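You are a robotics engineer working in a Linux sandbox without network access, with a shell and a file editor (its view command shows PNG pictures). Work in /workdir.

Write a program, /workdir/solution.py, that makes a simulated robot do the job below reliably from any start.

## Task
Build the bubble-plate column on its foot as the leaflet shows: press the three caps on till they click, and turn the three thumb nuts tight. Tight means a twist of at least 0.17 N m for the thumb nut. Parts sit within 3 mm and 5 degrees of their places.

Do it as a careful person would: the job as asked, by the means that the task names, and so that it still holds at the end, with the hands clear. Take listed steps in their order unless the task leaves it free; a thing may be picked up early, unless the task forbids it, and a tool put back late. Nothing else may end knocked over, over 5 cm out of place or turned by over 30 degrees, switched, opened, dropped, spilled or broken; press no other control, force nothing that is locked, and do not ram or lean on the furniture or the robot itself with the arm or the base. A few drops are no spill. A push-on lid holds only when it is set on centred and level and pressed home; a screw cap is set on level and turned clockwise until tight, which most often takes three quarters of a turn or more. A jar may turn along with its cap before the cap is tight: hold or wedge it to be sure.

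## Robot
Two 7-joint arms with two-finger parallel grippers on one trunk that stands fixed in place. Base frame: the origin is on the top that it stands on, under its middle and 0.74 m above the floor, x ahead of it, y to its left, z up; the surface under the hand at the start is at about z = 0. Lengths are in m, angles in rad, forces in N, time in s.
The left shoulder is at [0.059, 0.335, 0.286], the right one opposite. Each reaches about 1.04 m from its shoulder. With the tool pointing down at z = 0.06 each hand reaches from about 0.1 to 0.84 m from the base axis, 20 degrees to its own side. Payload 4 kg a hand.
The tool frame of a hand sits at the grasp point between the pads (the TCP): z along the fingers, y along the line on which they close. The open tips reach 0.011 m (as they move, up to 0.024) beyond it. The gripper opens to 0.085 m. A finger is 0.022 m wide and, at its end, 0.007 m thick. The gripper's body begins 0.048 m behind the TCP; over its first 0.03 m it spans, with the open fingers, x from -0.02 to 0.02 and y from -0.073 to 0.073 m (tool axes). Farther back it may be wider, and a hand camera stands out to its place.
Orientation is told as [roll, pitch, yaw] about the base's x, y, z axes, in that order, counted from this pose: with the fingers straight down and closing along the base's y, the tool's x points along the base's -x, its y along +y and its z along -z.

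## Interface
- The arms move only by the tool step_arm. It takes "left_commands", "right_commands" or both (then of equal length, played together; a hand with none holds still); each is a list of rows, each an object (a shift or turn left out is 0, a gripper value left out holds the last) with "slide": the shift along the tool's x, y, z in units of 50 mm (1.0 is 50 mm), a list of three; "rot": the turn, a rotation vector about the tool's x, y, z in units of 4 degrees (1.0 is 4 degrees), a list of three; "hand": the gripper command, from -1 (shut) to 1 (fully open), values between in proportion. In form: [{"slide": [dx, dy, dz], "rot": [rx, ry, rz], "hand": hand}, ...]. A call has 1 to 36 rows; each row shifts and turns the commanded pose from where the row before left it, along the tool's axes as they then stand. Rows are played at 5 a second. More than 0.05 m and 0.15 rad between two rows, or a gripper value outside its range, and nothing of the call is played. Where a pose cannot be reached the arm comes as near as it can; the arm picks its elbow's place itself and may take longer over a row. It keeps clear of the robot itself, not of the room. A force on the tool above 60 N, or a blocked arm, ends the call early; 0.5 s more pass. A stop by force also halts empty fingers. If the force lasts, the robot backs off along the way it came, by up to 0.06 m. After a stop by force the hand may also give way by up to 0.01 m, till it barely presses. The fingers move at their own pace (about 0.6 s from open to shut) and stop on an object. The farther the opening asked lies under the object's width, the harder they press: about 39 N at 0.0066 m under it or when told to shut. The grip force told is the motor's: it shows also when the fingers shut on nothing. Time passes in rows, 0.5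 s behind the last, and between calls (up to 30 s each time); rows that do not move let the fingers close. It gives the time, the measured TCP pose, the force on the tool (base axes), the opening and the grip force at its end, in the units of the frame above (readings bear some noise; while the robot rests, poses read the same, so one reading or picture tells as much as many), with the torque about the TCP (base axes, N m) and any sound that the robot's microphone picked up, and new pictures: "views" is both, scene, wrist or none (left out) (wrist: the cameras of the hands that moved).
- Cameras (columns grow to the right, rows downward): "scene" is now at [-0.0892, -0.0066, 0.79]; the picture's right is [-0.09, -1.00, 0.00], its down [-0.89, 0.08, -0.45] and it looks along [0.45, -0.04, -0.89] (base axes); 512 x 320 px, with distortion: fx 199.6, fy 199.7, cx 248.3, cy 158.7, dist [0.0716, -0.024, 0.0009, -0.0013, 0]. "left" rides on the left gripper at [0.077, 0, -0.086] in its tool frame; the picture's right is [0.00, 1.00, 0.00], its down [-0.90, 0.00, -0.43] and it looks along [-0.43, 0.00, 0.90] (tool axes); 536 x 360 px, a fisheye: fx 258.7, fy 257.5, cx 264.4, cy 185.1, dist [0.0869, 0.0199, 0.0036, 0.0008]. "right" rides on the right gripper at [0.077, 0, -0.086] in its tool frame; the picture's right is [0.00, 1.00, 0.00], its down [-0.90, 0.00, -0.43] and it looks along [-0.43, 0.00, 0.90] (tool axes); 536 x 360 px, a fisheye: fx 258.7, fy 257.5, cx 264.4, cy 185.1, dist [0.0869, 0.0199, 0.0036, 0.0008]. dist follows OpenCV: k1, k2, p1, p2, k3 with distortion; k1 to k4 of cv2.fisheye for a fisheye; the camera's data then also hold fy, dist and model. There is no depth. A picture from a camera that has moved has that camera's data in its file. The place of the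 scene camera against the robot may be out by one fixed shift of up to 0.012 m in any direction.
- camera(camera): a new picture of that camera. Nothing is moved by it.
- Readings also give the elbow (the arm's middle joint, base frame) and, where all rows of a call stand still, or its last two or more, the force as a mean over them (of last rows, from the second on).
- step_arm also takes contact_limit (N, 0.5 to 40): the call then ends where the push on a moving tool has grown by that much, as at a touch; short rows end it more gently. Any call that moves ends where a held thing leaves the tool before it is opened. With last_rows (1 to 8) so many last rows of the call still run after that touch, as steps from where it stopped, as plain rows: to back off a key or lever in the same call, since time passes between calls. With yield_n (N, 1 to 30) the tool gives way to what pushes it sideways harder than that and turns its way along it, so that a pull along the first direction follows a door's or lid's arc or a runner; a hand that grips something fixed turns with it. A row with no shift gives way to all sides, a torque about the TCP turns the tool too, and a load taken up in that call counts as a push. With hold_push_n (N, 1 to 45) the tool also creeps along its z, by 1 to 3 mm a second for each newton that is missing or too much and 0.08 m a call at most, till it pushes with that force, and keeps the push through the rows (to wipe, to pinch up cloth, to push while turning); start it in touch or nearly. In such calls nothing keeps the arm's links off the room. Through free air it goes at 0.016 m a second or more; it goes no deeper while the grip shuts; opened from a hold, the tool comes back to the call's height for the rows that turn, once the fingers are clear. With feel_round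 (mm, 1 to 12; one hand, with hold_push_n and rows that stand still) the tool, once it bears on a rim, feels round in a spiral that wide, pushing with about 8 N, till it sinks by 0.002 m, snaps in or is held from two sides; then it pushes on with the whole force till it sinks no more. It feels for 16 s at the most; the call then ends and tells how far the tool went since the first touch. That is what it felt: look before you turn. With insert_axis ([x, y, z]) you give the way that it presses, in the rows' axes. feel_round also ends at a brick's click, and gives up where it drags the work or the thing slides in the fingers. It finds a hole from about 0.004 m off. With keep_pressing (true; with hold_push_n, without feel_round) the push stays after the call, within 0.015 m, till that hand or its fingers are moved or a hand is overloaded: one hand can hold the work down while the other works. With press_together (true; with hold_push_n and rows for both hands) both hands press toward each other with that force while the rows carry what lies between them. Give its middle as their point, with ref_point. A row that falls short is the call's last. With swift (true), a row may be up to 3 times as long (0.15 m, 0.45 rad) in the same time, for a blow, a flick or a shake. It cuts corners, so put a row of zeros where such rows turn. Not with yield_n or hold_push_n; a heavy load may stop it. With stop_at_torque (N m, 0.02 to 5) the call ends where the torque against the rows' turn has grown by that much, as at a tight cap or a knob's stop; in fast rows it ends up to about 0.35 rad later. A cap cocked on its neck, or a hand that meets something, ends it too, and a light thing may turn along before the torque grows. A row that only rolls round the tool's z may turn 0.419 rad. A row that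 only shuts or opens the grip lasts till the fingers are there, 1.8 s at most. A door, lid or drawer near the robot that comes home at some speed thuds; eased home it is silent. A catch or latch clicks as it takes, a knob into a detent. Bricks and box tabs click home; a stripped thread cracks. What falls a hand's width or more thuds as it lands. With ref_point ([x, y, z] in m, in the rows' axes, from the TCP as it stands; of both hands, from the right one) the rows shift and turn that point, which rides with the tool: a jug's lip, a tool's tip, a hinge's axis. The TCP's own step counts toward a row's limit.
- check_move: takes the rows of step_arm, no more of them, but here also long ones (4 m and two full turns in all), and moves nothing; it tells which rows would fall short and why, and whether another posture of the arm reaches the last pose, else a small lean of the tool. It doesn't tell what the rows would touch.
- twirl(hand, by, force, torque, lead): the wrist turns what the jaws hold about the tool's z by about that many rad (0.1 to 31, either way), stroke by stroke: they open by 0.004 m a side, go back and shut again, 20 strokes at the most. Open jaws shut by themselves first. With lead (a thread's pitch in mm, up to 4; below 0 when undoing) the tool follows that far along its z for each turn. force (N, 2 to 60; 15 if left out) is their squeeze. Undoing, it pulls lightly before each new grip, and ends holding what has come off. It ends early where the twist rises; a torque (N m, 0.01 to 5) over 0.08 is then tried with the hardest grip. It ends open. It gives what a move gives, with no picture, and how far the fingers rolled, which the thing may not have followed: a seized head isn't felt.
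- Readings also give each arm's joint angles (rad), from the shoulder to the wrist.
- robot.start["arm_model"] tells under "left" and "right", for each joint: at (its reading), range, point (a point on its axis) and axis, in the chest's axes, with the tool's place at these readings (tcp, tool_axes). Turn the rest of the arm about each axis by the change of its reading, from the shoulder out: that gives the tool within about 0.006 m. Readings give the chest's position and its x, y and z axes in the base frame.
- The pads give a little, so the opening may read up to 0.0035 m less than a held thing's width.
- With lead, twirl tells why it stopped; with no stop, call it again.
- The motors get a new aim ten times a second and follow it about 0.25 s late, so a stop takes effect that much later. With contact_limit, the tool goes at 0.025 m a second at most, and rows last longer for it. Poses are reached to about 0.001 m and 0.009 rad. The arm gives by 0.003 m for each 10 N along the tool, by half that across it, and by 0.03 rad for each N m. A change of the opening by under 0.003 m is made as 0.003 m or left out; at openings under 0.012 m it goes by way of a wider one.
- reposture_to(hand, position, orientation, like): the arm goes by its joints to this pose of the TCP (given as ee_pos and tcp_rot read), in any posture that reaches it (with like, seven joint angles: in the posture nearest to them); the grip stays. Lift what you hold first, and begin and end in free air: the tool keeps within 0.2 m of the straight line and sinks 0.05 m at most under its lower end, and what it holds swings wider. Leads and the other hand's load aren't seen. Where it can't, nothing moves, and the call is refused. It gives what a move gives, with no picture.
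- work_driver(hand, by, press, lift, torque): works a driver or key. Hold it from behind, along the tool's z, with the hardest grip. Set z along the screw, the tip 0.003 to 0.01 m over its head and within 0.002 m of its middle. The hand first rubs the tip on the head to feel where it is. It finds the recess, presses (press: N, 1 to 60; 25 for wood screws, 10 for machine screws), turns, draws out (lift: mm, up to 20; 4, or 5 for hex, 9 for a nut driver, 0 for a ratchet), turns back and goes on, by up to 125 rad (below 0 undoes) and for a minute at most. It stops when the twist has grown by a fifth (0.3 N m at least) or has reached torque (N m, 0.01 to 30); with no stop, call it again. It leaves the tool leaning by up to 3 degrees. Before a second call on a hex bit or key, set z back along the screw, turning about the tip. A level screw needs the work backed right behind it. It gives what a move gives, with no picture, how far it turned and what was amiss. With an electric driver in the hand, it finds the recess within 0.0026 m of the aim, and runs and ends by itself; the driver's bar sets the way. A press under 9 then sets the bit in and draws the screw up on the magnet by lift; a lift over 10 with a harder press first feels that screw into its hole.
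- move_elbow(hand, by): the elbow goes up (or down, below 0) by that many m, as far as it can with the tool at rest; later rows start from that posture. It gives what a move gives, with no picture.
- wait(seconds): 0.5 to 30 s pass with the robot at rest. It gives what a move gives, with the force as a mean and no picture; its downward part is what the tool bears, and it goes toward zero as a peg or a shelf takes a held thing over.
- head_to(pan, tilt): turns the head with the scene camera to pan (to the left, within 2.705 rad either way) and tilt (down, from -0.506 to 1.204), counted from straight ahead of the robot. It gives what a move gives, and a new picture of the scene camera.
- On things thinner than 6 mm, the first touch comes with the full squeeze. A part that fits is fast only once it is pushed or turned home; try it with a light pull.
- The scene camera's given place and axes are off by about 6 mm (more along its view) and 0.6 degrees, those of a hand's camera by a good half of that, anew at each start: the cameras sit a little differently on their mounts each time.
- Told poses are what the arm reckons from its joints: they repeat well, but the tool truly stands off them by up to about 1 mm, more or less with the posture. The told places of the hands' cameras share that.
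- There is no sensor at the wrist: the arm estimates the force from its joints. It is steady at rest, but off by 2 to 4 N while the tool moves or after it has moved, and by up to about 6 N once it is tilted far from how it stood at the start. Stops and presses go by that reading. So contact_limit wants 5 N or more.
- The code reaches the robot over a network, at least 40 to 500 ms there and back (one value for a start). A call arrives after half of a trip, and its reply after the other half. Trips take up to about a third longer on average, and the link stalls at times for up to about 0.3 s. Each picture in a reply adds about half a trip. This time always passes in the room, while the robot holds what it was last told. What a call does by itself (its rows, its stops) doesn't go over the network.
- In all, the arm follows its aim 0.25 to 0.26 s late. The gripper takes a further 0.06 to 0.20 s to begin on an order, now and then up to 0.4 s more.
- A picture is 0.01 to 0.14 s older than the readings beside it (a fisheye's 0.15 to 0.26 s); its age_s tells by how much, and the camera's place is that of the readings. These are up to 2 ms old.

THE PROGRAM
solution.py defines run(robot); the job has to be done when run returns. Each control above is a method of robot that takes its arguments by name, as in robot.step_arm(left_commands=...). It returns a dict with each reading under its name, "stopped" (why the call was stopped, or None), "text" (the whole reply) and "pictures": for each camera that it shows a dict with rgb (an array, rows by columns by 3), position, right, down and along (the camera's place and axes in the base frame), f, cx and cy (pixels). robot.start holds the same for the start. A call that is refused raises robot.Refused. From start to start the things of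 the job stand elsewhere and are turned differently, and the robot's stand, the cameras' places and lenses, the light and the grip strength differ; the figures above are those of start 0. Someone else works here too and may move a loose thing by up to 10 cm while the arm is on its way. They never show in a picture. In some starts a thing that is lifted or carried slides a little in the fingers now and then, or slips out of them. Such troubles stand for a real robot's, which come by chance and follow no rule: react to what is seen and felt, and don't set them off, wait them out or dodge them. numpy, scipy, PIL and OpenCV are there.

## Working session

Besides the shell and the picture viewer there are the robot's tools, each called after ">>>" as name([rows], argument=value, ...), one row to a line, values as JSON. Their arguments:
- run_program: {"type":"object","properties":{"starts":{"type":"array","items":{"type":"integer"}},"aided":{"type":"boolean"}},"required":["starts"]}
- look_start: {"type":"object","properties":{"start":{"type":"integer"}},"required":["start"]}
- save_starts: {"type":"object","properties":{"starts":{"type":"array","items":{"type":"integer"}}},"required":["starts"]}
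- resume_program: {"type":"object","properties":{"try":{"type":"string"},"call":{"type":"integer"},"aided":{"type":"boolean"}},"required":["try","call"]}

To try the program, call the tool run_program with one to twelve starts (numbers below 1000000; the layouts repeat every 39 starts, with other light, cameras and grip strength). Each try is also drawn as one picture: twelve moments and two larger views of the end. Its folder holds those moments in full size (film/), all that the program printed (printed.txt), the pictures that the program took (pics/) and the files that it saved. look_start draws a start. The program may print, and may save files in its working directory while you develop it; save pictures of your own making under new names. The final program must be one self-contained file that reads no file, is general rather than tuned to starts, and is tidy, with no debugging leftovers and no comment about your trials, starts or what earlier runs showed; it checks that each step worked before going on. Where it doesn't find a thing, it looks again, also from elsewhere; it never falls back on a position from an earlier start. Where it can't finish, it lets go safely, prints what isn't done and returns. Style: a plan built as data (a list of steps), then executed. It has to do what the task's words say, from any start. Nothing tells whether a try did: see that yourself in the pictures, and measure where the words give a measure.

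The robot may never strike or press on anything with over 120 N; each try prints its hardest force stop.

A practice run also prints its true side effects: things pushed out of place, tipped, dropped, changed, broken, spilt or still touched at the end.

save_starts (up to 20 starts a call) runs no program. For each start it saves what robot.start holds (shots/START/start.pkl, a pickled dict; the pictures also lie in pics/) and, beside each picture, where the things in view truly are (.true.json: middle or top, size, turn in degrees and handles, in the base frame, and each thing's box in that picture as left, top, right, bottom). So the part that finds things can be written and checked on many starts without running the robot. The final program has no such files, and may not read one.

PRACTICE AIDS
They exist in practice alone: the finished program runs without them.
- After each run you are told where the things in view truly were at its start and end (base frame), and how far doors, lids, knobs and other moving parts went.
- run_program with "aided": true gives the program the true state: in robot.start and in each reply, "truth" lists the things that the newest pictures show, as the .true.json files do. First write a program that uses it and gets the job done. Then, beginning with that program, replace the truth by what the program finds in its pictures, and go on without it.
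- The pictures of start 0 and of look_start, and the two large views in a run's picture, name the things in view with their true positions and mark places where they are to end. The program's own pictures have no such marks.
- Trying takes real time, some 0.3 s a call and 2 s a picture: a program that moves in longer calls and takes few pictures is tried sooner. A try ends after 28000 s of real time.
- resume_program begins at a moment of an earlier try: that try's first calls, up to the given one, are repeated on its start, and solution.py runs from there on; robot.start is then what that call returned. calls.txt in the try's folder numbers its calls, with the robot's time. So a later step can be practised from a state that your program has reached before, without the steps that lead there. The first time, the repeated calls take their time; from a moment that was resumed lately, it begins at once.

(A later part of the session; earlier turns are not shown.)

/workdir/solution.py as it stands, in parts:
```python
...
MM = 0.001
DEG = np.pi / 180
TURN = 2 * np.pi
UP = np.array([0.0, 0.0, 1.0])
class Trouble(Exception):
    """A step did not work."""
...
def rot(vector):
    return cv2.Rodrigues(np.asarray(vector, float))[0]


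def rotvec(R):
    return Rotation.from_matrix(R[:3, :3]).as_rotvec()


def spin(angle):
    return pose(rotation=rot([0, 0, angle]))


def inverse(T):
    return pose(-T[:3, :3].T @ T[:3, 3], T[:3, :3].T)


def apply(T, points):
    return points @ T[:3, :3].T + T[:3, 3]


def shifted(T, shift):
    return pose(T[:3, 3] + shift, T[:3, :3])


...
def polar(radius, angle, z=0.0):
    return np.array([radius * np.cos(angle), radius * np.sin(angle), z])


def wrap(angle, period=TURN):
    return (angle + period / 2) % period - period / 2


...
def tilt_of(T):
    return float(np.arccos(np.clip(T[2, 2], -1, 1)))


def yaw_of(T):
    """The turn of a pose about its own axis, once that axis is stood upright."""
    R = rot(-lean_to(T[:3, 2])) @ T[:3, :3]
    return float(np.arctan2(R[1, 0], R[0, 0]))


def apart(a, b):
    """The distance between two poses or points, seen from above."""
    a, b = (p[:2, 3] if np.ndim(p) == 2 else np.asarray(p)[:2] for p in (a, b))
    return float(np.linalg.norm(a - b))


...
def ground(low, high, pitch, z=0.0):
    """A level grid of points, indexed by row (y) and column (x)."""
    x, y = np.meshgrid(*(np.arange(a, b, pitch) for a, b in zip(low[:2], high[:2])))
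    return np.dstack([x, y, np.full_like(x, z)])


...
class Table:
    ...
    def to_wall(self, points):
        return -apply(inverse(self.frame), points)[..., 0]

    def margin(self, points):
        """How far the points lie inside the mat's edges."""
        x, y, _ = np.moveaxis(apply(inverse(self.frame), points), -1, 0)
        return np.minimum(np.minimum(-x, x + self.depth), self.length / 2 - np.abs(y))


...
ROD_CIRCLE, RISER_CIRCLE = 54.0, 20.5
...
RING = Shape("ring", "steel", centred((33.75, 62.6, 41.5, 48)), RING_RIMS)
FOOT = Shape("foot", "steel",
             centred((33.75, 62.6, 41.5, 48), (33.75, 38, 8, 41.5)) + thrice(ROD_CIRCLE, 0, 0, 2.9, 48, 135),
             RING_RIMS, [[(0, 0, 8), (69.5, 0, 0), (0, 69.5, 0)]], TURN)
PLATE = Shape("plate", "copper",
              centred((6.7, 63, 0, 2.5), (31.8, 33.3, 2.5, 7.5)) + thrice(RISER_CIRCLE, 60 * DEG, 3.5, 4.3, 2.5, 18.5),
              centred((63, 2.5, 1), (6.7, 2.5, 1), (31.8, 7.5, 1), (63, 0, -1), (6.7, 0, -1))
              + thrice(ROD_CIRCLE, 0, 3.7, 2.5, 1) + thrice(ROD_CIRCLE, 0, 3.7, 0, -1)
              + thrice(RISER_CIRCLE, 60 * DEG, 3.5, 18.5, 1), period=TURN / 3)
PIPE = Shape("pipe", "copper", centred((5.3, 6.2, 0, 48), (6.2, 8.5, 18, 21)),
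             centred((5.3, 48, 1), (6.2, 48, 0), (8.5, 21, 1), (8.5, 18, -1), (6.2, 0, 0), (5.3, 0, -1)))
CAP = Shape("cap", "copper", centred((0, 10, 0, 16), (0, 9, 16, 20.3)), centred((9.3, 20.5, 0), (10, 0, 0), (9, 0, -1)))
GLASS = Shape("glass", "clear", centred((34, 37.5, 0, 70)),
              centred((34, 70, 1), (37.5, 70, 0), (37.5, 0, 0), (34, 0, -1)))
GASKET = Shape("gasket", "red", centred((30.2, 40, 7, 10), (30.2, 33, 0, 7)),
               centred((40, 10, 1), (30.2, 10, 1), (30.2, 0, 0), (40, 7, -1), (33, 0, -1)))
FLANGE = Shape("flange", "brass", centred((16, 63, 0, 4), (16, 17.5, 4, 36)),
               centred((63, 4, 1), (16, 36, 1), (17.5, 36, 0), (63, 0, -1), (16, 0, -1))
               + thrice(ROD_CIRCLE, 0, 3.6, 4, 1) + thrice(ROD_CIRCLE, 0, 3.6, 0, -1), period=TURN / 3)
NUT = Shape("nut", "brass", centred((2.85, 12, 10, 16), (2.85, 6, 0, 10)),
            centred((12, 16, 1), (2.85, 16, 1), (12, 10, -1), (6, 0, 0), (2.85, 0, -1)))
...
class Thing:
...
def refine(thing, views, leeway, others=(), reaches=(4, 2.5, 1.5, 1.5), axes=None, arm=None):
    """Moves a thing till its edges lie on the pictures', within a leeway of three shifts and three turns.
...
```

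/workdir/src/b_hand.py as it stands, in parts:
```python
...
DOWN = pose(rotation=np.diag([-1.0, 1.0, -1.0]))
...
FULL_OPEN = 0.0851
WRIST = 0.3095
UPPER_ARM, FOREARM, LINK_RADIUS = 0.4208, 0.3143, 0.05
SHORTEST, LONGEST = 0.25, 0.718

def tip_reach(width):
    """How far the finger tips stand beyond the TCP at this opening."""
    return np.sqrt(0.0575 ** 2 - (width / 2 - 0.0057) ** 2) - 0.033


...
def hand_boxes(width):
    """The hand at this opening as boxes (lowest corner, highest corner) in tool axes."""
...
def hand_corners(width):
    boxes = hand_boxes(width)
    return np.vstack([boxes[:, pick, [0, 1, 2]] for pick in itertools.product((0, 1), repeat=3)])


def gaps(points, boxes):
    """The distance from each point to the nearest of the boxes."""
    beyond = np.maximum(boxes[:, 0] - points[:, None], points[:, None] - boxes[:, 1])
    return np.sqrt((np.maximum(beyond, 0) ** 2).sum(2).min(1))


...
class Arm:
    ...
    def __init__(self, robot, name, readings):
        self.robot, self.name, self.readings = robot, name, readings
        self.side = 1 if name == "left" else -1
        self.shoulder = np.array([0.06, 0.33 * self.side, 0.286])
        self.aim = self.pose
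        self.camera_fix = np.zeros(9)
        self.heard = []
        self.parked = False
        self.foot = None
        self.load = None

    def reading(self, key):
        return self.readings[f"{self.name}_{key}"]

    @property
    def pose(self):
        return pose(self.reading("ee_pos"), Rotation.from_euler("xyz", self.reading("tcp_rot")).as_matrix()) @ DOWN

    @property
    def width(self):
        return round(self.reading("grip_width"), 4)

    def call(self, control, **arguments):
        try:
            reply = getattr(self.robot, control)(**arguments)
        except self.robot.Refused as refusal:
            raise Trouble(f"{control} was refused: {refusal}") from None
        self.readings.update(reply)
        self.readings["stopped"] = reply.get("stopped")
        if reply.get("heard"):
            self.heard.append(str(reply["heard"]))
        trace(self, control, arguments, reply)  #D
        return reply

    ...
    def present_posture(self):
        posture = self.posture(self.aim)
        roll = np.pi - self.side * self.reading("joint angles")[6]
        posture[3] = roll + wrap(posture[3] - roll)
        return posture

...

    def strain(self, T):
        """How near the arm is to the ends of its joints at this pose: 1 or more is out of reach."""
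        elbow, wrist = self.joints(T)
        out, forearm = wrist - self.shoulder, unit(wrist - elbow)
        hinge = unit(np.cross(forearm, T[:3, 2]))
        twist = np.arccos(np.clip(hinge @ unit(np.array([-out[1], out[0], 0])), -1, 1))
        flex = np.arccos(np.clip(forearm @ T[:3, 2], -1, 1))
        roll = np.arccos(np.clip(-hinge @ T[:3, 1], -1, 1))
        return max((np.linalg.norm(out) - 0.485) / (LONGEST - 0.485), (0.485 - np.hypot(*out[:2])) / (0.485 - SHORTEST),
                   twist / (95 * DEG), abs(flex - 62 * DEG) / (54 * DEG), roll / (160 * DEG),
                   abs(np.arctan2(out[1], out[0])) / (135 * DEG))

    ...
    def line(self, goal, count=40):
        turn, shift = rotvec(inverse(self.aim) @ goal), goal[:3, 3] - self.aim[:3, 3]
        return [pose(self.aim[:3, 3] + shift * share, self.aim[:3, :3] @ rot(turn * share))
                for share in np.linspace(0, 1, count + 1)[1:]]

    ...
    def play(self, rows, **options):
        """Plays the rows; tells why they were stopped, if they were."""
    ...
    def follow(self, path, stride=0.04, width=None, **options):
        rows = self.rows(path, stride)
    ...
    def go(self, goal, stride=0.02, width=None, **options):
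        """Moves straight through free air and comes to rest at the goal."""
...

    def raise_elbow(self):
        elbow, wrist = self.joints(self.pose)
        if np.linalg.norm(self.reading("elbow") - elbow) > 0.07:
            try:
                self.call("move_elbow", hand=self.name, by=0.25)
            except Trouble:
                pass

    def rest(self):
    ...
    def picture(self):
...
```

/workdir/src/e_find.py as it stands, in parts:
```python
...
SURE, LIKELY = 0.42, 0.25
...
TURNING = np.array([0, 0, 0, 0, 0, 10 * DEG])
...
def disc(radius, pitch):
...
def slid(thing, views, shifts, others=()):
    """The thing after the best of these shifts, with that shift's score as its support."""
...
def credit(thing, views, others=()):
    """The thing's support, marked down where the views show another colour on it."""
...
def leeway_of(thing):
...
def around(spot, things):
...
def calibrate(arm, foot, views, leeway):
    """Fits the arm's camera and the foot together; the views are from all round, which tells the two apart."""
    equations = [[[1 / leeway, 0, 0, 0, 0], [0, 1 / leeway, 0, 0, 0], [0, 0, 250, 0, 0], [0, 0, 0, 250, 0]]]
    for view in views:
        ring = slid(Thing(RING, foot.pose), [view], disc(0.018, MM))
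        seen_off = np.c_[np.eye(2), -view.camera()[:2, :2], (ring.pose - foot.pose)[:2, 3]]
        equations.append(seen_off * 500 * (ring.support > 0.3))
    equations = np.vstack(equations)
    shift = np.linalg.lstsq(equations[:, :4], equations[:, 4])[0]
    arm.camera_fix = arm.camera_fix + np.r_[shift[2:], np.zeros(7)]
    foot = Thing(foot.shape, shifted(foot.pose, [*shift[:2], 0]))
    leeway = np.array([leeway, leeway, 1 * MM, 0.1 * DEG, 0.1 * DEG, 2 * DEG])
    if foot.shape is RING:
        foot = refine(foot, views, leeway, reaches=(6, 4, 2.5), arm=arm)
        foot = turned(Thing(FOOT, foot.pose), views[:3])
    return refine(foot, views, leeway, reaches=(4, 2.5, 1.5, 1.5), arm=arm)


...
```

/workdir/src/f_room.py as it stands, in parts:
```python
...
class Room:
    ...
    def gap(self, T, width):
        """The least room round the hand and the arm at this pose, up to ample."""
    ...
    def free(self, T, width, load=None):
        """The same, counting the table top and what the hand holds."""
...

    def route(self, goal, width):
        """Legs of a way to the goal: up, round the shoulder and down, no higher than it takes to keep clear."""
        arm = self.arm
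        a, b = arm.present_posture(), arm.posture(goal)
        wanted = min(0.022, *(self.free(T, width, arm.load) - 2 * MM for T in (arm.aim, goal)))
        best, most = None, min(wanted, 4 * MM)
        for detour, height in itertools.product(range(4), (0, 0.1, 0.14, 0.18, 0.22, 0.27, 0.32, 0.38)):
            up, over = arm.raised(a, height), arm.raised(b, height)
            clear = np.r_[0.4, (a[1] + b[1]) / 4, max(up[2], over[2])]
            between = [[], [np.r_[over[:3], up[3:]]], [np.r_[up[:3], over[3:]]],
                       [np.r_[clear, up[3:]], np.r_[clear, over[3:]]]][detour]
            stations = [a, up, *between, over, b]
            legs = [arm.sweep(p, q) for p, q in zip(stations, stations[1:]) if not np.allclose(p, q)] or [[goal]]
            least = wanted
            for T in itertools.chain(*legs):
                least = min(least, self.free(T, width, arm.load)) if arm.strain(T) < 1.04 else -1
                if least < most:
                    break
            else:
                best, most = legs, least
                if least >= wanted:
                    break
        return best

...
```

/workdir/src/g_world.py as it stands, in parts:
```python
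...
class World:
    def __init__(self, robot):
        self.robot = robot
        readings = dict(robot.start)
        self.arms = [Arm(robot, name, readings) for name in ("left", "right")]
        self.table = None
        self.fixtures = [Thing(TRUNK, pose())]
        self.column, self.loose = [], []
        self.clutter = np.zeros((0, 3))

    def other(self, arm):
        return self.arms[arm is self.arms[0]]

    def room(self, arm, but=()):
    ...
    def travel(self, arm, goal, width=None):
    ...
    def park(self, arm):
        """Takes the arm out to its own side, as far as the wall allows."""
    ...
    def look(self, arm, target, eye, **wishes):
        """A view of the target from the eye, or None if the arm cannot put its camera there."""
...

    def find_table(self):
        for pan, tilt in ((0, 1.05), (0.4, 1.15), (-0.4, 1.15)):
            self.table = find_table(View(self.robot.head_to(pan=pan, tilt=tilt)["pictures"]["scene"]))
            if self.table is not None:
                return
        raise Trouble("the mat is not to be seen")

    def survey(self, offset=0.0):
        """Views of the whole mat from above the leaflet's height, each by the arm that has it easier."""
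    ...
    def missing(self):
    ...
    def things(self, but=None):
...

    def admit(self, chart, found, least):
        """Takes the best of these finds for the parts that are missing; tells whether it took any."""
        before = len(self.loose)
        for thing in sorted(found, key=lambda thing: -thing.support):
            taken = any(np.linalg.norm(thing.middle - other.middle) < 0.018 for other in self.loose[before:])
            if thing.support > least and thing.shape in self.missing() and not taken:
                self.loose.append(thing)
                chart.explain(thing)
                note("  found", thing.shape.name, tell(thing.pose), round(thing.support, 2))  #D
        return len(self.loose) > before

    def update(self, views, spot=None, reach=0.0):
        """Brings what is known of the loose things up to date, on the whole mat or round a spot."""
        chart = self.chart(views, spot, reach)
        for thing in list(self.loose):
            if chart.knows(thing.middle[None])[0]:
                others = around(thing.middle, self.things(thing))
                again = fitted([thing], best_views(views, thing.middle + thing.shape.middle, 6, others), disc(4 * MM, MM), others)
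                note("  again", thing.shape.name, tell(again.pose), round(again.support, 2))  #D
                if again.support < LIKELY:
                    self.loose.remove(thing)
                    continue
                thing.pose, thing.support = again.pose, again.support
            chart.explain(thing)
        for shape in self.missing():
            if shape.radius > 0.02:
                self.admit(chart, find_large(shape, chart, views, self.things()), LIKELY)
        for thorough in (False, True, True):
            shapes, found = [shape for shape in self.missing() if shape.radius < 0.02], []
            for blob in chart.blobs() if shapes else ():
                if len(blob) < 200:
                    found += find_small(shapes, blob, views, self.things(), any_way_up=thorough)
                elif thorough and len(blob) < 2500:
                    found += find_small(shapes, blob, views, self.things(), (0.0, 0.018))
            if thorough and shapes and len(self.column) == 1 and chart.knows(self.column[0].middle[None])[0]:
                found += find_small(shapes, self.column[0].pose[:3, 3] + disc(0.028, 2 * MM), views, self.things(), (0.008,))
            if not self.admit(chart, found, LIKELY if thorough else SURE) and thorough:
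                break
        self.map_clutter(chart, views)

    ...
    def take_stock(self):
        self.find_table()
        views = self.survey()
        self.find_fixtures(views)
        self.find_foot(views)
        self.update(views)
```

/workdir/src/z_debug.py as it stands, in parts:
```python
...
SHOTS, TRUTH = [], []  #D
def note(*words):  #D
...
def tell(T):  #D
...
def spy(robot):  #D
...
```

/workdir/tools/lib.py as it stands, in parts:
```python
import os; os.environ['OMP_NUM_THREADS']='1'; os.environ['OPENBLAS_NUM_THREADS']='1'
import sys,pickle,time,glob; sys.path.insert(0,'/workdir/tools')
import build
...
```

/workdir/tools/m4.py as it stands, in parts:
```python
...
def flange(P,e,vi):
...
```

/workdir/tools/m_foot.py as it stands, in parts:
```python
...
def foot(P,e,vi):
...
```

```bash
cd /workdir && python3 - <<'E'
import re
def sub(f,a,b):
    s=open(f).read(); assert s.count(a)==1,(f,a,s.count(a)); open(f,'w').write(s.replace(a,b))
# roll is not counted along routes
sub('src/b_hand.py','''    def strain(self, T):
        """How near the arm is to the ends of its joints at this pose: 1 or more is out of reach."""''','''    def strain(self, T, most_roll=160 * DEG):
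        """How near the arm is to the ends of its joints at this pose: 1 or more is out of reach."""''')
sub('src/b_hand.py','roll / (160 * DEG)','roll / most_roll')
sub('src/f_room.py','if arm.strain(T) < 1.04 else -1','if arm.strain(T, TURN) < 1.04 else -1')
sub('src/e_find.py','leeway = np.array([leeway, leeway, 1 * MM, 0.1 * DEG, 0.1 * DEG, 2 * DEG])','leeway = np.array([leeway, leeway, 0, 0, 0, 2 * DEG])')
sub('src/b_hand.py','''    def raise_elbow(self):''','''    def align(self, goal):
        """Goes to the goal, then takes out what the arm misses it by."""
        self.go(goal, 0.005)
        for _ in range(3):
            miss = inverse(self.pose) @ goal
            note(f"      align {np.round((goal - self.pose)[:3, 3] / MM, 1)} {np.round(rotvec(miss) / DEG, 2)}")  #D
            if np.linalg.norm(miss[:3, 3]) < 0.35 * MM and np.linalg.norm(rotvec(miss)) < 0.3 * DEG:
                break
            self.aim = self.pose
            self.follow([goal])
            self.rest()

    def touch(self, goal, stride=1 * MM, force=6):
        """Moves straight toward the goal until something bears on the tool; tells whether anything did."""
        stopped = self.follow(self.line(goal), stride, contact_limit=force)
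        self.rest()
        return stopped is not None

    def push(self, force, **options):
        """Presses straight down with this force."""
        self.play([{}] * 8, hold_push_n=force, insert_axis=(-self.pose[2, :3]).tolist(), **options)
        self.aim = self.pose

    def ease(self, idle):
        """Takes the push off the tool; idle is the upward force that it read when it was free."""
        self.rest()
        self.aim = self.pose
        self.follow([shifted(self.aim, GIVE * max(0.0, self.borne - idle - 2) * UP)], 3 * MM)
        self.rest()
        self.aim = self.pose

    def raise_elbow(self):''')
sub('src/b_hand.py','''    def call(self, control''','''    @property
    def borne(self):
        return self.reading("contact_force")[2]

    def call(self, control''')
sub('src/b_hand.py','WRIST = 0.3095\n','WRIST = 0.3095\nGIVE = 0.3 * MM\n')
sub('src/f_room.py','''    def route(self, goal, width):''','''    def clear_of(self, T, way, width):
        """The nearest pose along this way that is clear of everything, and higher than a loose part can be."""
        load = self.arm.load
        for distance in np.arange(0, 0.25, 0.005):
            out = shifted(T, distance * way)
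            lowest = min(apply(out, hand_corners(width))[:, 2].min(), apply(out, load.skin)[:, 2].min() if load else 1)
            if self.arm.strain(shifted(out, 0.005 * way), TURN) > 1.02 or (
                    lowest > 0.085 and self.free(out, width, load) > 0.016):
                break
        return out

    def easiest(self, poses, width):
        """The best of these tool poses for fingers round a part that wide: its cost, the pose and their opening."""
        def effort(T):
            strain = max(self.arm.strain(P) for P in (T, shifted(T, 0.11 * UP), shifted(T, -0.09 * T[:3, 2])))
            return strain ** 6 if strain < 0.99 and apply(T, hand_corners(width))[:, 2].min() > 0.8 * MM else np.inf

        def crowding(T, opening, backs):
            least = self.AMPLE
            for back in backs:
                least = min(least, self.gap(shifted(T, -back * T[:3, 2]), opening))
                if least < 0.7 * MM:
                    return np.inf
            return 2 * max(0, 1 - least / (7 * MM)) ** 2

        best = np.inf, None, None
        for cost, T in sorted(((effort(T), T) for T in poses), key=lambda choice: choice[0]):
            shut = crowding(T, width, (0,)) if cost < best[0] else np.inf
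            for spare, price in ((16 * MM, 0.0), (7 * MM, 0.3)):
                if cost + shut + price < best[0]:
                    opening = round(min(width + spare, FULL_OPEN), 4)
                    total = cost + price + max(shut, crowding(T, opening, (0, 0.02, 0.045)))
                    best = (total, T, opening) if total < best[0] else best
        return best

    def route(self, goal, width):''')
sub('src/g_world.py','''        self.clutter = np.zeros((0, 3))

    def other''','''        self.clutter = np.zeros((0, 3))
        self.seated, self.clicked = {}, set()
        self.last_seen = {}

    def other''')
sub('src/g_world.py','''    def find_table(self):''','''    def look_round(self, target, height, arms=None, count=3):
        """Views of the target from several sides and from that high over it, by the arm that has it easiest."""
        views = []
        for arm in sorted(arms or self.arms, key=lambda arm: (arm.foot is None, abs(apart(arm.shoulder, target) - 0.48))):
            heading = np.arctan2(*(target - arm.shoulder)[1::-1])
            rolls = np.linspace(70, 290, count)[::1 if arm.present_posture()[3] < np.pi else -1]
            for yaw in heading + rolls * DEG:
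                eyes = (target + polar(-0.36 * height, yaw, height * higher) for higher in (1.0, 1.3, 1.7))
                views += itertools.islice(filter(None, (self.look(arm, target, eye, yaw=yaw) for eye in eyes)), 1)
            if len(views) >= 2:
                break
        return views

    def find_table(self):''')
sub('src/g_world.py','''                    self.loose.remove(thing)
                    continue''','''                    self.lose(thing)
                    continue''')
sub('src/g_world.py','''    def admit(self''','''    def lose(self, thing):
        self.last_seen[thing.shape] = thing.middle * [1, 1, 0]
        self.loose = [other for other in self.loose if other is not thing]

    def admit(self''')
s=open('src/g_world.py').read()
s+='''
    def inspect(self, spot, height=0.19, reach=0.11):
        """Looks closely at a spot on the mat and takes note of what is there."""
        views = self.look_round(spot * [1, 1, 0] + 0.015 * UP, height)
        if views:
            self.update(views, spot, reach)
        return views

    def locate(self, shape):
        """A loose part of this shape with close views of it. Looks again, ever more widely, if it is not in its place."""
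        for offset in (None, None, 0.06, -0.03, 0.03):
            known = [thing for thing in self.loose if thing.shape is shape]
            if known:
                spot = max(known, key=lambda thing: min(thing.support, 0.5) - 0.1 * apart(thing.pose, self.column[0].pose)).middle
                views = self.inspect(spot, 0.175 + 0.3 * shape.height)
                found = [thing for thing in self.loose if thing.shape is shape and apart(thing.middle, spot) < 0.02]
                if found and views:
                    return found[0], views
            if shape in self.missing():
                if offset is None and shape in self.last_seen:
                    self.inspect(self.last_seen.pop(shape), 0.3, 0.2)
                else:
                    self.update(self.survey(offset or 0.0))
        raise Trouble(f"the {shape.name} is not to be found")
'''
open('src/g_world.py','w').write(s)
E
cat > src/h_grasp.py <<'E'


# ---------------------------------------------------------------- taking hold and setting down

@dataclass(frozen=True)
class Hold:
    """An upright strip where a part can be pinched, in millimetres, with heights for the finger tips, the best first."""
    place: tuple
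    bottom: float
    top: float
    width: float
    tips: tuple
    yaws: tuple = (0,)


HOLDS = {PLATE: Hold((10.25, 0), 9, 18, 44.4, (9.5, 12), (0, 180)),
         PIPE: Hold((0, 0), 24, 48, 12.4, (34, 38, 42)),
         CAP: Hold((0, 0), 0, 17, 20, (10, 12, 6)),
         GLASS: Hold((0, 0), 35, 70, 75, (50, 58)),
         GASKET: Hold((0, 34.5), 6, 10, 11.5, (2, 4.5, 6), (0, 180)),
         FLANGE: Hold((0, 0), 10, 36, 35, (14, 22), tuple(range(0, 120, 20))),
         NUT: Hold((0, 0), 10, 16, 24, (4.5, 8, 10))}
IN_HAND = np.array([0.6 * MM, 3 * MM, 0.5 * MM, 0.3 * DEG, 0.3 * DEG, 0])
SLIDING = np.array([4 * MM, 1 * MM, 4 * MM, 1 * DEG, 4 * DEG, 0])


@dataclass
class Grasp:
    cost: float
    arm: Arm = None
    tool: np.ndarray = None
    opening: float = 0.0
    goal: np.ndarray = None


def width_of(shape):
    return round(HOLDS[shape].width * MM, 4)


def turns_of(shape):
    """The turns about its own axis that leave a part as it was."""
    return [spin(angle) for angle in np.arange(0, TURN - 1e-6, shape.period or 4 * DEG)]


def pinched(shape, grip):
    """The length of the part's strip that lies between the pads, as a share of what is needed to hold it well."""
    hold = HOLDS[shape]
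    strip = np.array([[*hold.place, z] for z in np.arange(hold.bottom + 0.5, hold.top)]) * MM
    x, _, z = apply(inverse(grip), strip).T
    return ((np.abs(x) < 9.5 * MM) & (z < tip_reach(width_of(shape)))).sum() / min(len(strip), 10)


@lru_cache(maxsize=None)
def grips(shape, leans):
    """Tool poses in the part's own axes that hold it, each with a cost, the best first."""
    hold, width, found = HOLDS[shape], width_of(shape), []
    for yaw, lean, (rank, tip), aside in itertools.product(hold.yaws, leans, enumerate(hold.tips), (0, 4, -4, 8, -8)):
        grip = (pose(np.array([*hold.place, tip]) * MM) @ spin(yaw * DEG) @ pose(rotation=rot([0, lean * DEG, 0]))
                @ DOWN @ pose([aside * MM, 0, -tip_reach(width)]))
        share, skin = pinched(shape, grip), apply(inverse(grip), shape.skin)
        if share >= 0.5 and gaps(skin, hand_boxes(round(width + 5 * MM, 4))).min() > 0.7 * MM:
            found.append((abs(lean) / 30 + 0.3 * rank + (aside / 8) ** 2 + max(0, 1 - share), grip))
    return sorted(found, key=lambda choice: choice[0])


def plan_grasp(world, thing, goals, leans):
    """The easiest way to take a thing such that the same grip can set it at a goal; goals are given with their arms."""
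    shape, best = thing.shape, Grasp(np.inf)
    rooms = {arm: world.room(arm, but=[thing]) for arm, _ in goals}
    for cost, grip in grips(shape, leans):
        if cost > best.cost - 0.1:
            break
        held = [turn @ grip for turn in turns_of(shape)]
        picks = {arm: room.easiest([thing.pose @ T for T in held], width_of(shape)) for arm, room in rooms.items()}
        for arm, goal in goals:
            taking, tool, opening = picks[arm]
            if cost + taking < best.cost:
                total = cost + taking + rooms[arm].easiest([goal @ T for T in held], width_of(shape))[0]
                best = Grasp(total, arm, tool, opening, goal) if total < best.cost else best
    note("  grasp", shape.name, best.arm and (best.arm.name, round(best.cost, 2), best.opening, tell(inverse(thing.pose) @ best.tool @ DOWN)))  #D
    return best


def track(world, thing, views):
    """Fits the thing anew to these views. The last one must still show it in its place."""
    others = around(thing.middle, world.things(thing))
    leeway = np.minimum(leeway_of(thing) + TURNING * bool(thing.shape.period), [1, 1, 0.5 * MM, 1, 1, 1])
    last = refine(thing, views[-1:], leeway, others, (4, 2.5, 1.5))
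    note("    track", thing.shape.name, np.round((last.middle - thing.middle) / MM, 1), round(last.support, 2), round(credit(last, views[-1:], others), 2))  #D
    if credit(last, views[-1:], others) < 0.7 * LIKELY or apart(last.middle, thing.middle) > 4 * MM:
        world.lose(thing)
        raise Trouble(f"the {thing.shape.name} is no longer in its place")
    thing.pose = refine(thing, views, leeway, others, (2.5, 1.5)).pose
    note("     ->", tell(thing.pose), versus(thing))  #D


def way_out(world, thing):
    """The least sideways shift that gets a thing out from under whatever hangs over it."""
    skin = thing.skin[::len(thing.skin) // 600 + 1]
    points = np.vstack([other.skin for other in world.column + world.loose])
    points = points[(points[:, 2] > skin[:, 2].min() + 0.01) & (np.hypot(*(points - thing.middle)[:, :2].T) < 0.12)]
    tree = cKDTree(points[:, :2])
    for shift in sorted(disc(0.04, 4 * MM), key=np.linalg.norm) if len(points) else ():
        distances, nearest = tree.query((skin + shift)[:, :2])
        if not ((distances < 3 * MM) & (points[nearest, 2] > skin[:, 2])).any():
            return shift
    return np.zeros(3)


def fit_load(world, arm, view, start, leeway, reaches):
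    """The held part's pose in the tool's axes, as the view shows it."""
    turning = TURNING * bool(start.shape.period)
    fit = refine(Thing(start.shape, view.tool @ start.pose), [view], leeway + turning, world.column, reaches, view.tool[:3, :3])
    return Thing(fit.shape, inverse(view.tool) @ fit.pose, fit.support)


def take(world, thing, views, grasp):
    """Picks the thing up, with a look at it before each move."""
    arm, shape = grasp.arm, thing.shape
    grip = inverse(thing.pose) @ grasp.tool
    views = [view for view in views if view.arm is arm]
    world.travel(arm, world.room(arm).clear_of(grasp.tool, -grasp.tool[:3, 2], grasp.opening), grasp.opening)
    for back in (0.008 + shape.height - HOLDS[shape].tips[0] * MM, 0.0):
        views.append(arm.picture())
        track(world, thing, views)
        goal = thing.pose @ grip @ pose([0, 0, -back])
        if arm.touch(goal, 4 * MM, 8) and np.linalg.norm((arm.pose - goal)[:3, 3]) > 2 * MM:
            raise Trouble(f"something is in the way to the {shape.name}")
        arm.align(goal)
    views.append(arm.picture())
    track(world, thing, views)
    arm.grip(0)
    arm.rest()
    if abs(arm.width - width_of(shape)) > 3 * MM:
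        raise Trouble(f"the fingers did not close on the {shape.name}")
    view = arm.picture()
    arm.load = fit_load(world, arm, view, Thing(shape, inverse(view.tool) @ thing.pose), IN_HAND, (4, 2.5, 1.5))
    arm.sighting = fit_load(world, arm, view, arm.load, SLIDING, (2, 1.5, 1.5))
    note("    held", tell(DOWN @ arm.load.pose), round(arm.load.support, 2), "planned", tell(DOWN @ inverse(grip)), "free", tell(DOWN @ arm.sighting.pose))  #D
    world.lose(thing)
    shift = way_out(world, thing)
    for step in [3 * MM * UP, shift, 8 * MM * UP] if shift.any() else [10 * MM * UP]:
        arm.go(shifted(arm.aim, step), 3 * MM)
    arm.go(world.room(arm).clear_of(arm.aim, UP, arm.width), 0.01)


def check_load(world, arm):
    """Looks how the part sits in the fingers now, since it may have slid."""
    shape, before = arm.load.shape, arm.sighting
    if abs(arm.width - width_of(shape)) > 4 * MM:
        raise Trouble(f"the {shape.name} has left the fingers")
    view = arm.picture()
    now = fit_load(world, arm, view, before, SLIDING, (2, 1.5, 1.5))
    if now.support < 0.8 * before.support:
        shifts = disc(0.012, MM)[:, [0, 2, 1]] @ view.tool[:3, :3].T
        guesses = [slid(Thing(shape, view.tool @ pose(rotation=rot([0, pitch * DEG, 0])) @ before.pose), [view], shifts, world.column)
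                   for pitch in range(-20, 21, 4)]
        guess = max(guesses, key=lambda thing: thing.support)
        wide = fit_load(world, arm, view, Thing(shape, inverse(view.tool) @ guess.pose), SLIDING, (3, 2, 1.5, 1.5))
        now = max(now, wide, key=lambda thing: thing.support)
    change = now.pose @ inverse(before.pose)
    note("    load", np.round((now.middle - before.middle) / MM, 1), np.round(rotvec(change) / DEG, 1), round(before.support, 2), round(now.support, 2), versus(Thing(shape, view.tool @ arm.load.pose)))  #D
    if now.support < 0.5 * before.support:
        raise Trouble(f"the {shape.name} is not to be seen in the fingers")
    if np.linalg.norm(now.middle - before.middle) > 0.7 * MM or np.linalg.norm(rotvec(change)) > 1.5 * DEG:
        arm.load, arm.sighting = Thing(shape, change @ arm.load.pose), now
    return view


def bring(world, arm, goal, entry):
    """Carries the held part to just above the height where it enters its place.

    Gives the tool's pose with the part at the goal, and the opening that lets it go there.
    """
    shape, room = arm.load.shape, world.room(arm)
    turns, chosen = [goal @ turn for turn in turns_of(shape)], None
    for stage in ("away", "over", "near"):
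        held = arm.load
        if stage != "away":
            check_load(world, arm)
        if chosen is None or arm.load is not held:
            _, tool, opening = room.easiest([T @ inverse(arm.load.pose) for T in turns], width_of(shape))
            if tool is None or pinched(shape, inverse(arm.load.pose)) < 0.3:
                raise Trouble(f"the {shape.name} sits badly in the fingers")
            chosen = tool
        over = room.clear_of(shifted(chosen, (entry - goal[2, 3]) * UP), UP, arm.width)
        if stage == "away":
            world.travel(arm, over)
        else:
            if np.linalg.norm(rotvec(inverse(arm.aim) @ chosen)) > 12 * DEG:
                arm.go(room.clear_of(arm.aim, UP, arm.width), 0.01)
                world.travel(arm, over)
            arm.go(pose([*chosen[:2, 3], arm.aim[2, 3]], chosen[:3, :3]), 0.005)
            arm.go(shifted(chosen, (entry - goal[2, 3] + 0.008) * UP), 0.01)
    arm.align(shifted(chosen, (entry - goal[2, 3] + 0.003) * UP))
    return chosen, opening


def lower(arm, tool, slack, search=True):
    """Lowers the held part until it is borne with the tool at this pose, feeling for the way in where it sticks."""
    for attempt in range(4):
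        def down_to(height):
            return shifted(arm.aim, min(0, tool[2, 3] + height - arm.aim[2, 3]) * UP)

        borne = (arm.touch(shifted(arm.aim, -min(0.012, arm.aim[2, 3] - tool[2, 3] + 5 * MM) * UP))
                 or arm.aim[2, 3] > tool[2, 3] + 0.012 and arm.touch(down_to(0.008), 3 * MM, 8)
                 or arm.touch(down_to(-7 * MM)))
        high = (arm.pose - tool)[2, 3]
        note("    lower", borne, np.round((arm.pose - tool)[:3, 3] / MM, 1))  #D
        if high < slack:
            return
        if not search:
            break
        arm.push(10, feel_round=4)
        note("    felt", np.round((arm.pose - tool)[:3, 3] / MM, 1))  #D
        if (arm.pose - tool)[2, 3] < slack:
            return
    raise Trouble(f"the {arm.load.shape.name} does not go down into its place")


def let_go(world, arm, opening):
    """Opens the fingers and backs away; gives the part as it was left."""
    thing = Thing(arm.load.shape, arm.pose @ arm.load.pose, SURE)
    arm.grip(opening)
    arm.load = None
    world.loose.append(thing)
    withdraw(world, arm)
    return thing


def withdraw(world, arm):
    way = UP if arm.load else -arm.aim[:3, 2]
    arm.follow(arm.line(shifted(arm.aim, 0.012 * way)), 3 * MM)
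    arm.go(world.room(arm).clear_of(arm.aim, way, arm.width), 0.01)


def free_spots(world, shape, but=None):
    """Free places on the mat for a part, those first that both arms reach well."""
    spots = ground((0.1, -0.5), (0.7, 0.5), 0.02).reshape(-1, 3)
    spots = spots[(world.table.margin(spots) > 0.12) & (world.table.to_wall(spots) > 0.25)]
    taken = np.vstack([world.clutter, *(thing.skin for thing in world.things(but))])
    space = cKDTree(taken[:, :2]).query(spots[:, :2])[0] - shape.radius
    reach = sum(((np.hypot(*(spots - arm.shoulder)[:, :2].T) - 0.47) / 0.2) ** 4 for arm in world.arms)
    crowd = np.maximum(0, 0.19 - np.hypot(*(spots - world.column[0].pose[:3, 3])[:, :2].T)) / 0.03
    cost = np.minimum(reach, 3 + 0.1 * reach) + crowd + (np.maximum(0, 0.08 - space) / 0.03) ** 2
    return spots[space > 0.03][np.argsort(cost[space > 0.03])]


def set_down(world, arm, goal):
    tool, opening = bring(world, arm, goal, goal[2, 3])
    idle = arm.borne
    lower(arm, tool, 4 * MM, search=False)
    arm.ease(idle)
    let_go(world, arm, opening)


def stand_aside(world, thing):
    """Stands a part upright on a free spot, where it is out of the way and can be taken straight from above."""
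    for _ in range(3):
        spots = free_spots(world, thing.shape)
        if len(spots) == 0:
            raise Trouble("there is no free spot on the mat")
        world.inspect(spots[0], 0.25, 0.13)
        if any(apart(spots[0], spot) < 1e-6 for spot in free_spots(world, thing.shape)[:20]):
            break
    thing, views = world.locate(thing.shape, thing.middle)
    goals = [(arm, pose(spots[0])) for arm in world.arms]
    grasp = plan_grasp(world, thing, goals, (0, 15, -15, 30, -30, 45, -45))
    if grasp.arm is None:
        raise Trouble(f"there is no way to take the {thing.shape.name}")
    take(world, thing, views, grasp)
    set_down(world, grasp.arm, grasp.goal)
E
cat > src/i_steps.py <<'E'


# ---------------------------------------------------------------- the steps

@dataclass(frozen=True)
class Seat:
    """A part's place, in millimetres: the height of its underside there and where it first meets the column,
    how much higher it may stop, and its offset from the axis of the part that centres it."""
    shape: Shape
    base: Shape
    height: float
    entry: float
    slack: float
    radius: float = 0.0
    angle: float = 0.0


THREAD = 1 * MM
NUT_DOWN, NUT_TIGHT = 128.4 * MM, 127 * MM
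TIGHT = 0.25


def seen_by(world, arm):
    """From the column's poses to the same as this arm reckons them."""
    return arm.foot @ inverse(world.column[0].pose)


def seat_pose(world, seat):
    base = next(thing for thing in world.column if thing.shape is seat.base)
    yaw = yaw_of(world.column[0].pose)
    yaw += wrap(yaw_of(base.pose) - yaw, TURN / 3) if base.shape.period else 0.0
    place = base.pose[:3, 3] * [1, 1, 0] + polar(seat.radius * MM, yaw + seat.angle * DEG, seat.height * MM)
    return pose(place) @ spin(yaw)


def builders(world):
    return [arm for arm in world.arms if arm.foot is not None]


def examine(world, seat, arms=None):
    """The part in or near its seat as close views show it, or None."""
    goal = seat_pose(world, seat)
    target = apply(goal, seat.shape.middle)
    top = max(thing.skin[:, 2].max() for thing in world.column + [Thing(seat.shape, goal)])
    views = world.look_round(target, top + 0.125 - target[2], arms or builders(world))
    views = [view for view in views if view.arm is views[-1].arm]
    if not views:
        raise Trouble("the column cannot be looked at")
    frame = seen_by(world, views[0].arm)
    others = [Thing(thing.shape, frame @ thing.pose) for thing in world.column if thing is not world.seated.get(seat)]
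    shifts = np.vstack([disc(2 * MM, MM) + [0, 0, z * MM] for z in np.arange(-7, seat.entry - seat.height + 3)])
    leeway = np.array([3 * MM, 3 * MM, 3 * MM, 3 * DEG, 3 * DEG, 3 * DEG * bool(seat.shape.period)])
    fit = refine(slid(Thing(seat.shape, frame @ goal), views, shifts, others), views, leeway, others, (2.5, 1.5, 1.5))
    fit = Thing(fit.shape, inverse(frame) @ fit.pose, credit(fit, views, others) if fit.shape is not GLASS else fit.support)
    note("  examined", seat.shape.name, tell(inverse(goal) @ fit.pose), round(fit.support, 2), versus(fit))  #D
    return fit if fit.support > LIKELY else None


def confirm(world, seat, arms=None):
    """Looks whether the part sits in its seat, and if so counts it as a part of the column."""
    fit, goal = examine(world, seat, arms), seat_pose(world, seat)
    if fit is None:
        return False
    world.loose = [thing for thing in world.loose if thing.shape is not fit.shape or apart(thing.middle, fit.middle) > 0.015]
    if apart(fit.pose, goal) > 2.5 * MM or (fit.pose - goal)[2, 3] > seat.slack * MM or tilt_of(fit.pose) > 4.5 * DEG:
        world.loose.append(fit)
        return False
    world.seated[seat] = Thing(fit.shape, pose([*fit.pose[:2, 3], goal[2, 3]]) @ spin(yaw_of(fit.pose)), fit.support)
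    world.column.append(world.seated[seat])
    return True


def clear_foot(world):
    """Takes out whatever lies in the foot."""
    while inside := [thing for thing in world.loose if apart(thing.middle, world.column[0].pose) < RING.radius]:
        stand_aside(world, inside[0])


def fetch(world, seat):
    """Gets a part for this seat into a hand that can set it in; gives that arm."""
    for _ in range(3):
        thing, views = world.locate(seat.shape)
        goals = [(arm, seen_by(world, arm) @ seat_pose(world, seat)) for arm in builders(world)]
        grasp = plan_grasp(world, thing, goals, (0,))
        if grasp.arm is not None:
            take(world, thing, views, grasp)
            return grasp.arm
        stand_aside(world, thing)
    raise Trouble(f"there is no way to bring the {seat.shape.name} to its place")


def clicks(arm):
    return any(word in sound for sound in arm.heard for word in ("snap", "click"))


def set_in(world, seat):
    """Puts a part into its seat; a cap is pressed on before it is let go."""
    if seat in world.tried and confirm(world, seat):
        return
    arm = fetch(world, seat)
    world.tried.add(seat)
    tool, opening = bring(world, arm, seen_by(world, arm) @ seat_pose(world, seat), seat.entry * MM)
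    idle = arm.borne
    arm.heard.clear()
    lower(arm, tool, seat.slack * MM)
    if seat.shape is CAP and not clicks(arm):
        arm.push(26)
    if seat.shape is CAP and clicks(arm):
        world.clicked.add(seat)
    arm.ease(idle)
    let_go(world, arm, opening)
    if not confirm(world, seat, [arm]):
        raise Trouble(f"the {seat.shape.name} does not sit in its place")


def reach_for(world, thing, height, width):
    """Brings the arm that has it easiest down over a part of the column, its finger tips to this height."""
    choices = []
    for arm in builders(world):
        place = apply(seen_by(world, arm), thing.pose[:3, 3] * [1, 1, 0]) + (height + tip_reach(width)) * UP
        poses = [pose(place) @ spin(yaw) @ DOWN for yaw in np.arange(0, TURN, 6 * DEG)]
        cost, tool, opening = world.room(arm, but=[thing]).easiest(poses, width)
        choices.append((cost + 0.3 * arm.parked, arm, tool, opening))
    _, arm, tool, opening = min(choices, key=lambda choice: choice[0])
    if tool is None:
        raise Trouble(f"the {thing.shape.name} cannot be reached")
    opening = opening if width else 0.0
    world.travel(arm, world.room(arm).clear_of(tool, UP, opening), opening)
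    if arm.touch(tool, 4 * MM, 8) and (arm.pose - tool)[2, 3] > 2 * MM:
        raise Trouble(f"something is in the way to the {thing.shape.name}")
    arm.align(tool)
    return arm


def press_home(world, seat):
    """Presses a cap that has not clicked yet with the shut finger tips."""
    if seat in world.clicked:
        return
    cap = world.seated[seat]
    arm = reach_for(world, cap, cap.pose[2, 3] + CAP.height + 6 * MM, 0.0)
    idle = arm.borne
    arm.heard.clear()
    arm.touch(shifted(arm.aim, -0.012 * UP))
    for force in (30, 40):
        if not clicks(arm):
            arm.push(force)
    arm.ease(idle)
    withdraw(world, arm)
    if not clicks(arm):
        raise Trouble("the cap does not click")
    world.clicked.add(seat)


def turn_nut(world, nut, angle, **options):
    """Turns a nut clockwise by up to this angle; gives how far the fingers rolled and whether the twist stopped them."""
    arm = reach_for(world, nut, nut.pose[2, 3] + 5.5 * MM, width_of(NUT))
    rolled, stopped = 0.0, None
    while not stopped and rolled < angle - 0.3:
        reply = arm.call("twirl", hand=arm.name, by=angle - rolled, lead=THREAD / MM, **options)
        stopped, rolled = reply["stopped"], rolled + max(abs(reply.get("fingers rolled", 0.0)), 0.01)
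    arm.aim = arm.pose
    nut.pose = shifted(nut.pose, -rolled / TURN * THREAD * UP)
    withdraw(world, arm)
    if stopped and "twist" not in stopped:
        raise Trouble(f"turning the nut ended since {stopped}")
    return rolled, bool(stopped)


def run_down(world, seat):
    """Turns a nut down its rod until it is just over the flange."""
    nut = world.seated[seat]
    for _ in range(4):
        turn_nut(world, nut, max(1.0, (nut.pose[2, 3] - NUT_DOWN) / THREAD * TURN))
        fit = examine(world, seat)
        if fit is None:
            raise Trouble("the nut is not on its rod")
        nut.pose[2, 3] = fit.pose[2, 3]
        if nut.pose[2, 3] < NUT_DOWN + 0.9 * MM:
            return
    raise Trouble("the nut does not run down its rod")


def tighten(world, seats):
    """Tightens the nuts by turns, a little at a time so that the flange stays level, until none of them gives any more."""
    for _ in range(12):
        results = []
        for seat in seats:
            nut = world.seated[seat]
            results.append(turn_nut(world, nut, 2.6, torque=TIGHT))
            nut.pose[2, 3] = max(nut.pose[2, 3], NUT_TIGHT)
        note("  round", results)  #D
        if all(stopped and rolled < 0.5 for rolled, stopped in results):
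            return
    raise Trouble("the nuts do not get tight")
E
cat > src/j_run.py <<'E'


# ---------------------------------------------------------------- the plan

CAP_SEATS = [Seat(CAP, PLATE, 51, 67, 4, RISER_CIRCLE, angle) for angle in (60, 180, 300)]
NUT_SEATS = [Seat(NUT, FOOT, 133, 136, 1.7, ROD_CIRCLE, angle) for angle in (0, 120, 240)]
PLAN = [
    ("find the foot and the parts", World.take_stock),
    ("clear the foot", clear_foot),
    ("slide the plate down the rods", set_in, Seat(PLATE, FOOT, 48, 136, 2.5)),
    ("put the pipe into the plate", set_in, Seat(PIPE, PLATE, 33, 51, 2.5)),
    *[step for number, seat in enumerate(CAP_SEATS, 1) for step in (
        (f"set cap {number} on its riser", set_in, seat),
        (f"press cap {number} till it clicks", press_home, seat))],
    ("stand the glass on the plate", set_in, Seat(GLASS, PLATE, 50.7, 56, 2.5)),
    ("lay the gasket on the glass", set_in, Seat(GASKET, GLASS, 114, 121, 2.5)),
    ("slide the flange onto the rods", set_in, Seat(FLANGE, FOOT, 124, 136, 2.5)),
    *[step for number, seat in enumerate(NUT_SEATS, 1) for step in (
        (f"set nut {number} on its rod", set_in, seat),
        (f"run nut {number} down", run_down, seat))],
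    ("turn the three nuts tight", tighten, NUT_SEATS),
]
ATTEMPTS = 6


def recover(world):
    """Gets the hands free and clear after a step has gone wrong."""
    for arm in world.arms:
        if arm.parked or world.table is None:
            continue
        arm.rest()
        arm.aim = arm.pose
        if arm.load and abs(arm.width - width_of(arm.load.shape)) > 4 * MM:
            world.last_seen[arm.load.shape] = arm.pose[:3, 3] * [1, 1, 0]
            arm.load = None
        if not arm.load and arm.reading("grasp_force") > 5:
            arm.grip(arm.width + 8 * MM)
        withdraw(world, arm)
        if arm.load:
            set_down(world, arm, pose(free_spots(world, arm.load.shape)[0]))


def perform(world, title, action, *arguments):
    """Tries a step until it has worked; tells whether it has."""
    for _ in range(ATTEMPTS):
        try:
            note("STEP", title)  #D
            action(world, *arguments)
            return True
        except Trouble as trouble:
            print(f"{title}: {trouble}")
            note("TROUBLE", trouble)  #D
        for _ in range(3):
            try:
                recover(world)
                break
            except Trouble as trouble:
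                print(f"getting clear: {trouble}")
                note("TROUBLE in recovery", trouble)  #D
    return False


def stand_back(world):
    for arm in world.arms:
        world.park(arm)


def run(robot):
    robot = spy(robot)  #D
    world = World(robot)
    done = len(list(itertools.takewhile(lambda step: perform(world, *step), PLAN)))
    if world.table is not None:
        perform(world, "take the hands away", stand_back)
    if done < len(PLAN):
        print("Not done: " + "; ".join(title for title, *_ in PLAN[done:]))
    else:
        print("The column is built: all three caps clicked and all three nuts are tight.")
    note("END", done, len(PLAN), round(time.process_time()))  #D
E
python3 - <<'E'
def sub(f,a,b):
    f='/workdir/'+f; s=open(f).read(); assert s.count(a)==1,(f,a,s.count(a)); open(f,'w').write(s.replace(a,b))
sub('src/g_world.py','self.seated, self.clicked = {}, set()','self.seated, self.tried, self.clicked = {}, set(), set()')
sub('src/g_world.py','def locate(self, shape):','def locate(self, shape, near=None):')
sub('src/g_world.py','''        for offset in (None, None, 0.06, -0.03, 0.03):''','''        near = self.column[0].pose if near is None else near
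        for offset in (None, None, 0.06, -0.03, 0.03):''')
sub('src/g_world.py','0.1 * apart(thing.pose, self.column[0].pose)','apart(thing.pose, near)')
sub('src/b_hand.py','        self.load = None\n','        self.load = self.sighting = None\n')
sub('src/g_world.py','''        self.find_table()
        views = self.survey()''','''        self.find_table()
        pickle.dump((self.table.frame, self.table.depth, self.table.length), open("table.pkl", "wb"))  #D
        views = self.survey()''')
open('/workdir/src/z_debug.py','a').write('''def versus(thing):  #D
    near = [t for t in TRUTH if thing.shape.name in t["name"].split()[-1]]  #D
    if not near: return ""  #D
    t = min(near, key=lambda t: np.linalg.norm(thing.middle - t["centre"]))  #D
    return f"TRUE-EST {np.round((t['centre'] - thing.middle) / MM, 1)} yaw {t['yaw']} tilt {t['tilt']}"  #D
''')
E
python3 tools/build.py && python3 -c "import ast;ast.parse(open('/workdir/solution.py').read())" && python3 - <<'E'
import sys; sys.path.insert(0,'/workdir/tools')
from lib import *
for sh in HOLDS:
    t=time.time(); g0=grips(sh,(0,)); g1=grips(sh,(0,15,-15,30,-30,45,-45)); print(sh.name,len(g0),len(g1),round(time.time()-t,2),[round(c,2) for c,_ in g0[:8]])
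E
```

```text
plate 20 62 0.74 [np.float64(0.11), np.float64(0.11), np.float64(0.36), np.float64(0.36), np.float64(0.36), np.float64(0.36), np.float64(0.63), np.float64(0.63)]
pipe 15 93 0.05 [0.0, 0.25, 0.25, 0.3, 0.55, 0.55, 1.0, 1.0]
cap 15 93 0.06 [np.float64(0.3), np.float64(0.55), np.float64(0.55), 0.6, np.float64(0.8), 0.85, 0.85, np.float64(1.05)]
glass 10 62 0.33 [0.0, 0.25, 0.25, 0.3, 0.55, 0.55, 1.0, 1.0]
gasket 6 54 0.28 [0.0, 0.0, 0.3, 0.3, 0.6, 0.6]
flange 60 360 1.88 [0.0, 0.0, 0.0, 0.0, 0.0, 0.0, 0.25, 0.25]
nut 15 91 0.04 [0.0, 0.25, 0.25, 0.3, 0.55, 0.55, 0.6, 0.85]
```

>>> run_program(starts=[25], aided=true)

```text
start 25: the program ran to its end; ended at 831 s after 574 calls; force stops 0; side effects: none; picture: runs/027_start25/film.png
truly, at the start (base frame, m): bubble plate middle [0.359, 0.15, 0.027], turned -73.0 degrees; overflow pipe middle [0.244, 0.279, 0.024], turned 130.0 degrees; sight glass middle [0.169, -0.031, 0.035], turned -169.0 degrees; red gasket middle [0.226, -0.218, 0.005], turned -104.0 degrees; brass flange middle [0.384, -0.187, 0.018], turned 74.0 degrees; bubble cap middle [0.27, 0.334, 0.011], turned -28.0 degrees; bubble cap middle [0.175, 0.098, 0.011], turned -64.0 degrees; bubble cap middle [0.49, 0.0, 0.011], turned -110.0 degrees; thumb nut middle [0.241, -0.428, 0.008], turned -14.0 degrees; thumb nut middle [0.372, -0.3, 0.008], turned -169.0 degrees; thumb nut middle [0.401, -0.402, 0.008], turned -123.0 degrees; leaflet middle [0.663, 0.0, 0.133], turned -90.0 degrees; plate rest middle [0.359, 0.15, 0.009], turned -88.0 degrees; peg block middle [0.38, 0.32, 0.015], turned -90.0 degrees
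truly, at the end (base frame, m): bubble plate middle [0.356, 0.145, 0.027], turned -64.0 degrees; overflow pipe middle [0.34, 0.0, 0.032], turned 90.0 degrees; sight glass middle [0.169, -0.031, 0.035], turned -169.0 degrees; red gasket middle [0.226, -0.218, 0.005], turned -104.0 degrees; brass flange middle [0.384, -0.187, 0.018], turned 74.0 degrees; bubble cap middle [0.27, 0.334, 0.011], turned -28.0 degrees; bubble cap middle [0.175, 0.098, 0.011], turned -64.0 degrees; bubble cap middle [0.358, 0.015, 0.019], turned -108.0 degrees; thumb nut middle [0.241, -0.428, 0.008], turned -14.0 degrees; thumb nut middle [0.372, -0.3, 0.008], turned -169.0 degrees; thumb nut middle [0.401, -0.402, 0.008], turned -123.0 degrees
slide the plate down the rods: the plate sits badly in the fingers
getting clear: the plate sits badly in the fingers
getting clear: the plate sits badly in the fingers
getting clear: the plate sits badly in the fingers
set cap 1 on its riser: the cap does not sit in its place
press cap 1 till it clicks: the cap does not click
press cap 1 till it clicks: the cap does not click
press cap 1 till it clicks: the cap does not click
press cap 1 till it clicks: the cap does not click
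press cap 1 till it clicks: the cap does not click
press cap 1 till it clicks: the cap does not click
Not done: press cap 1 till it clicks; set cap 2 on its riser; press cap 2 till it clicks; set cap 3 on its riser; press cap 3 till it clicks; stand the glass on the plate; lay the gasket on the glass; slide the flange onto the rods; set nut 1 on its rod; run nut 1 down; set nut 2 on its rod; run nut 2 down; set nut 3 on its rod; run nut 3 down; turn the three nuts tight
```

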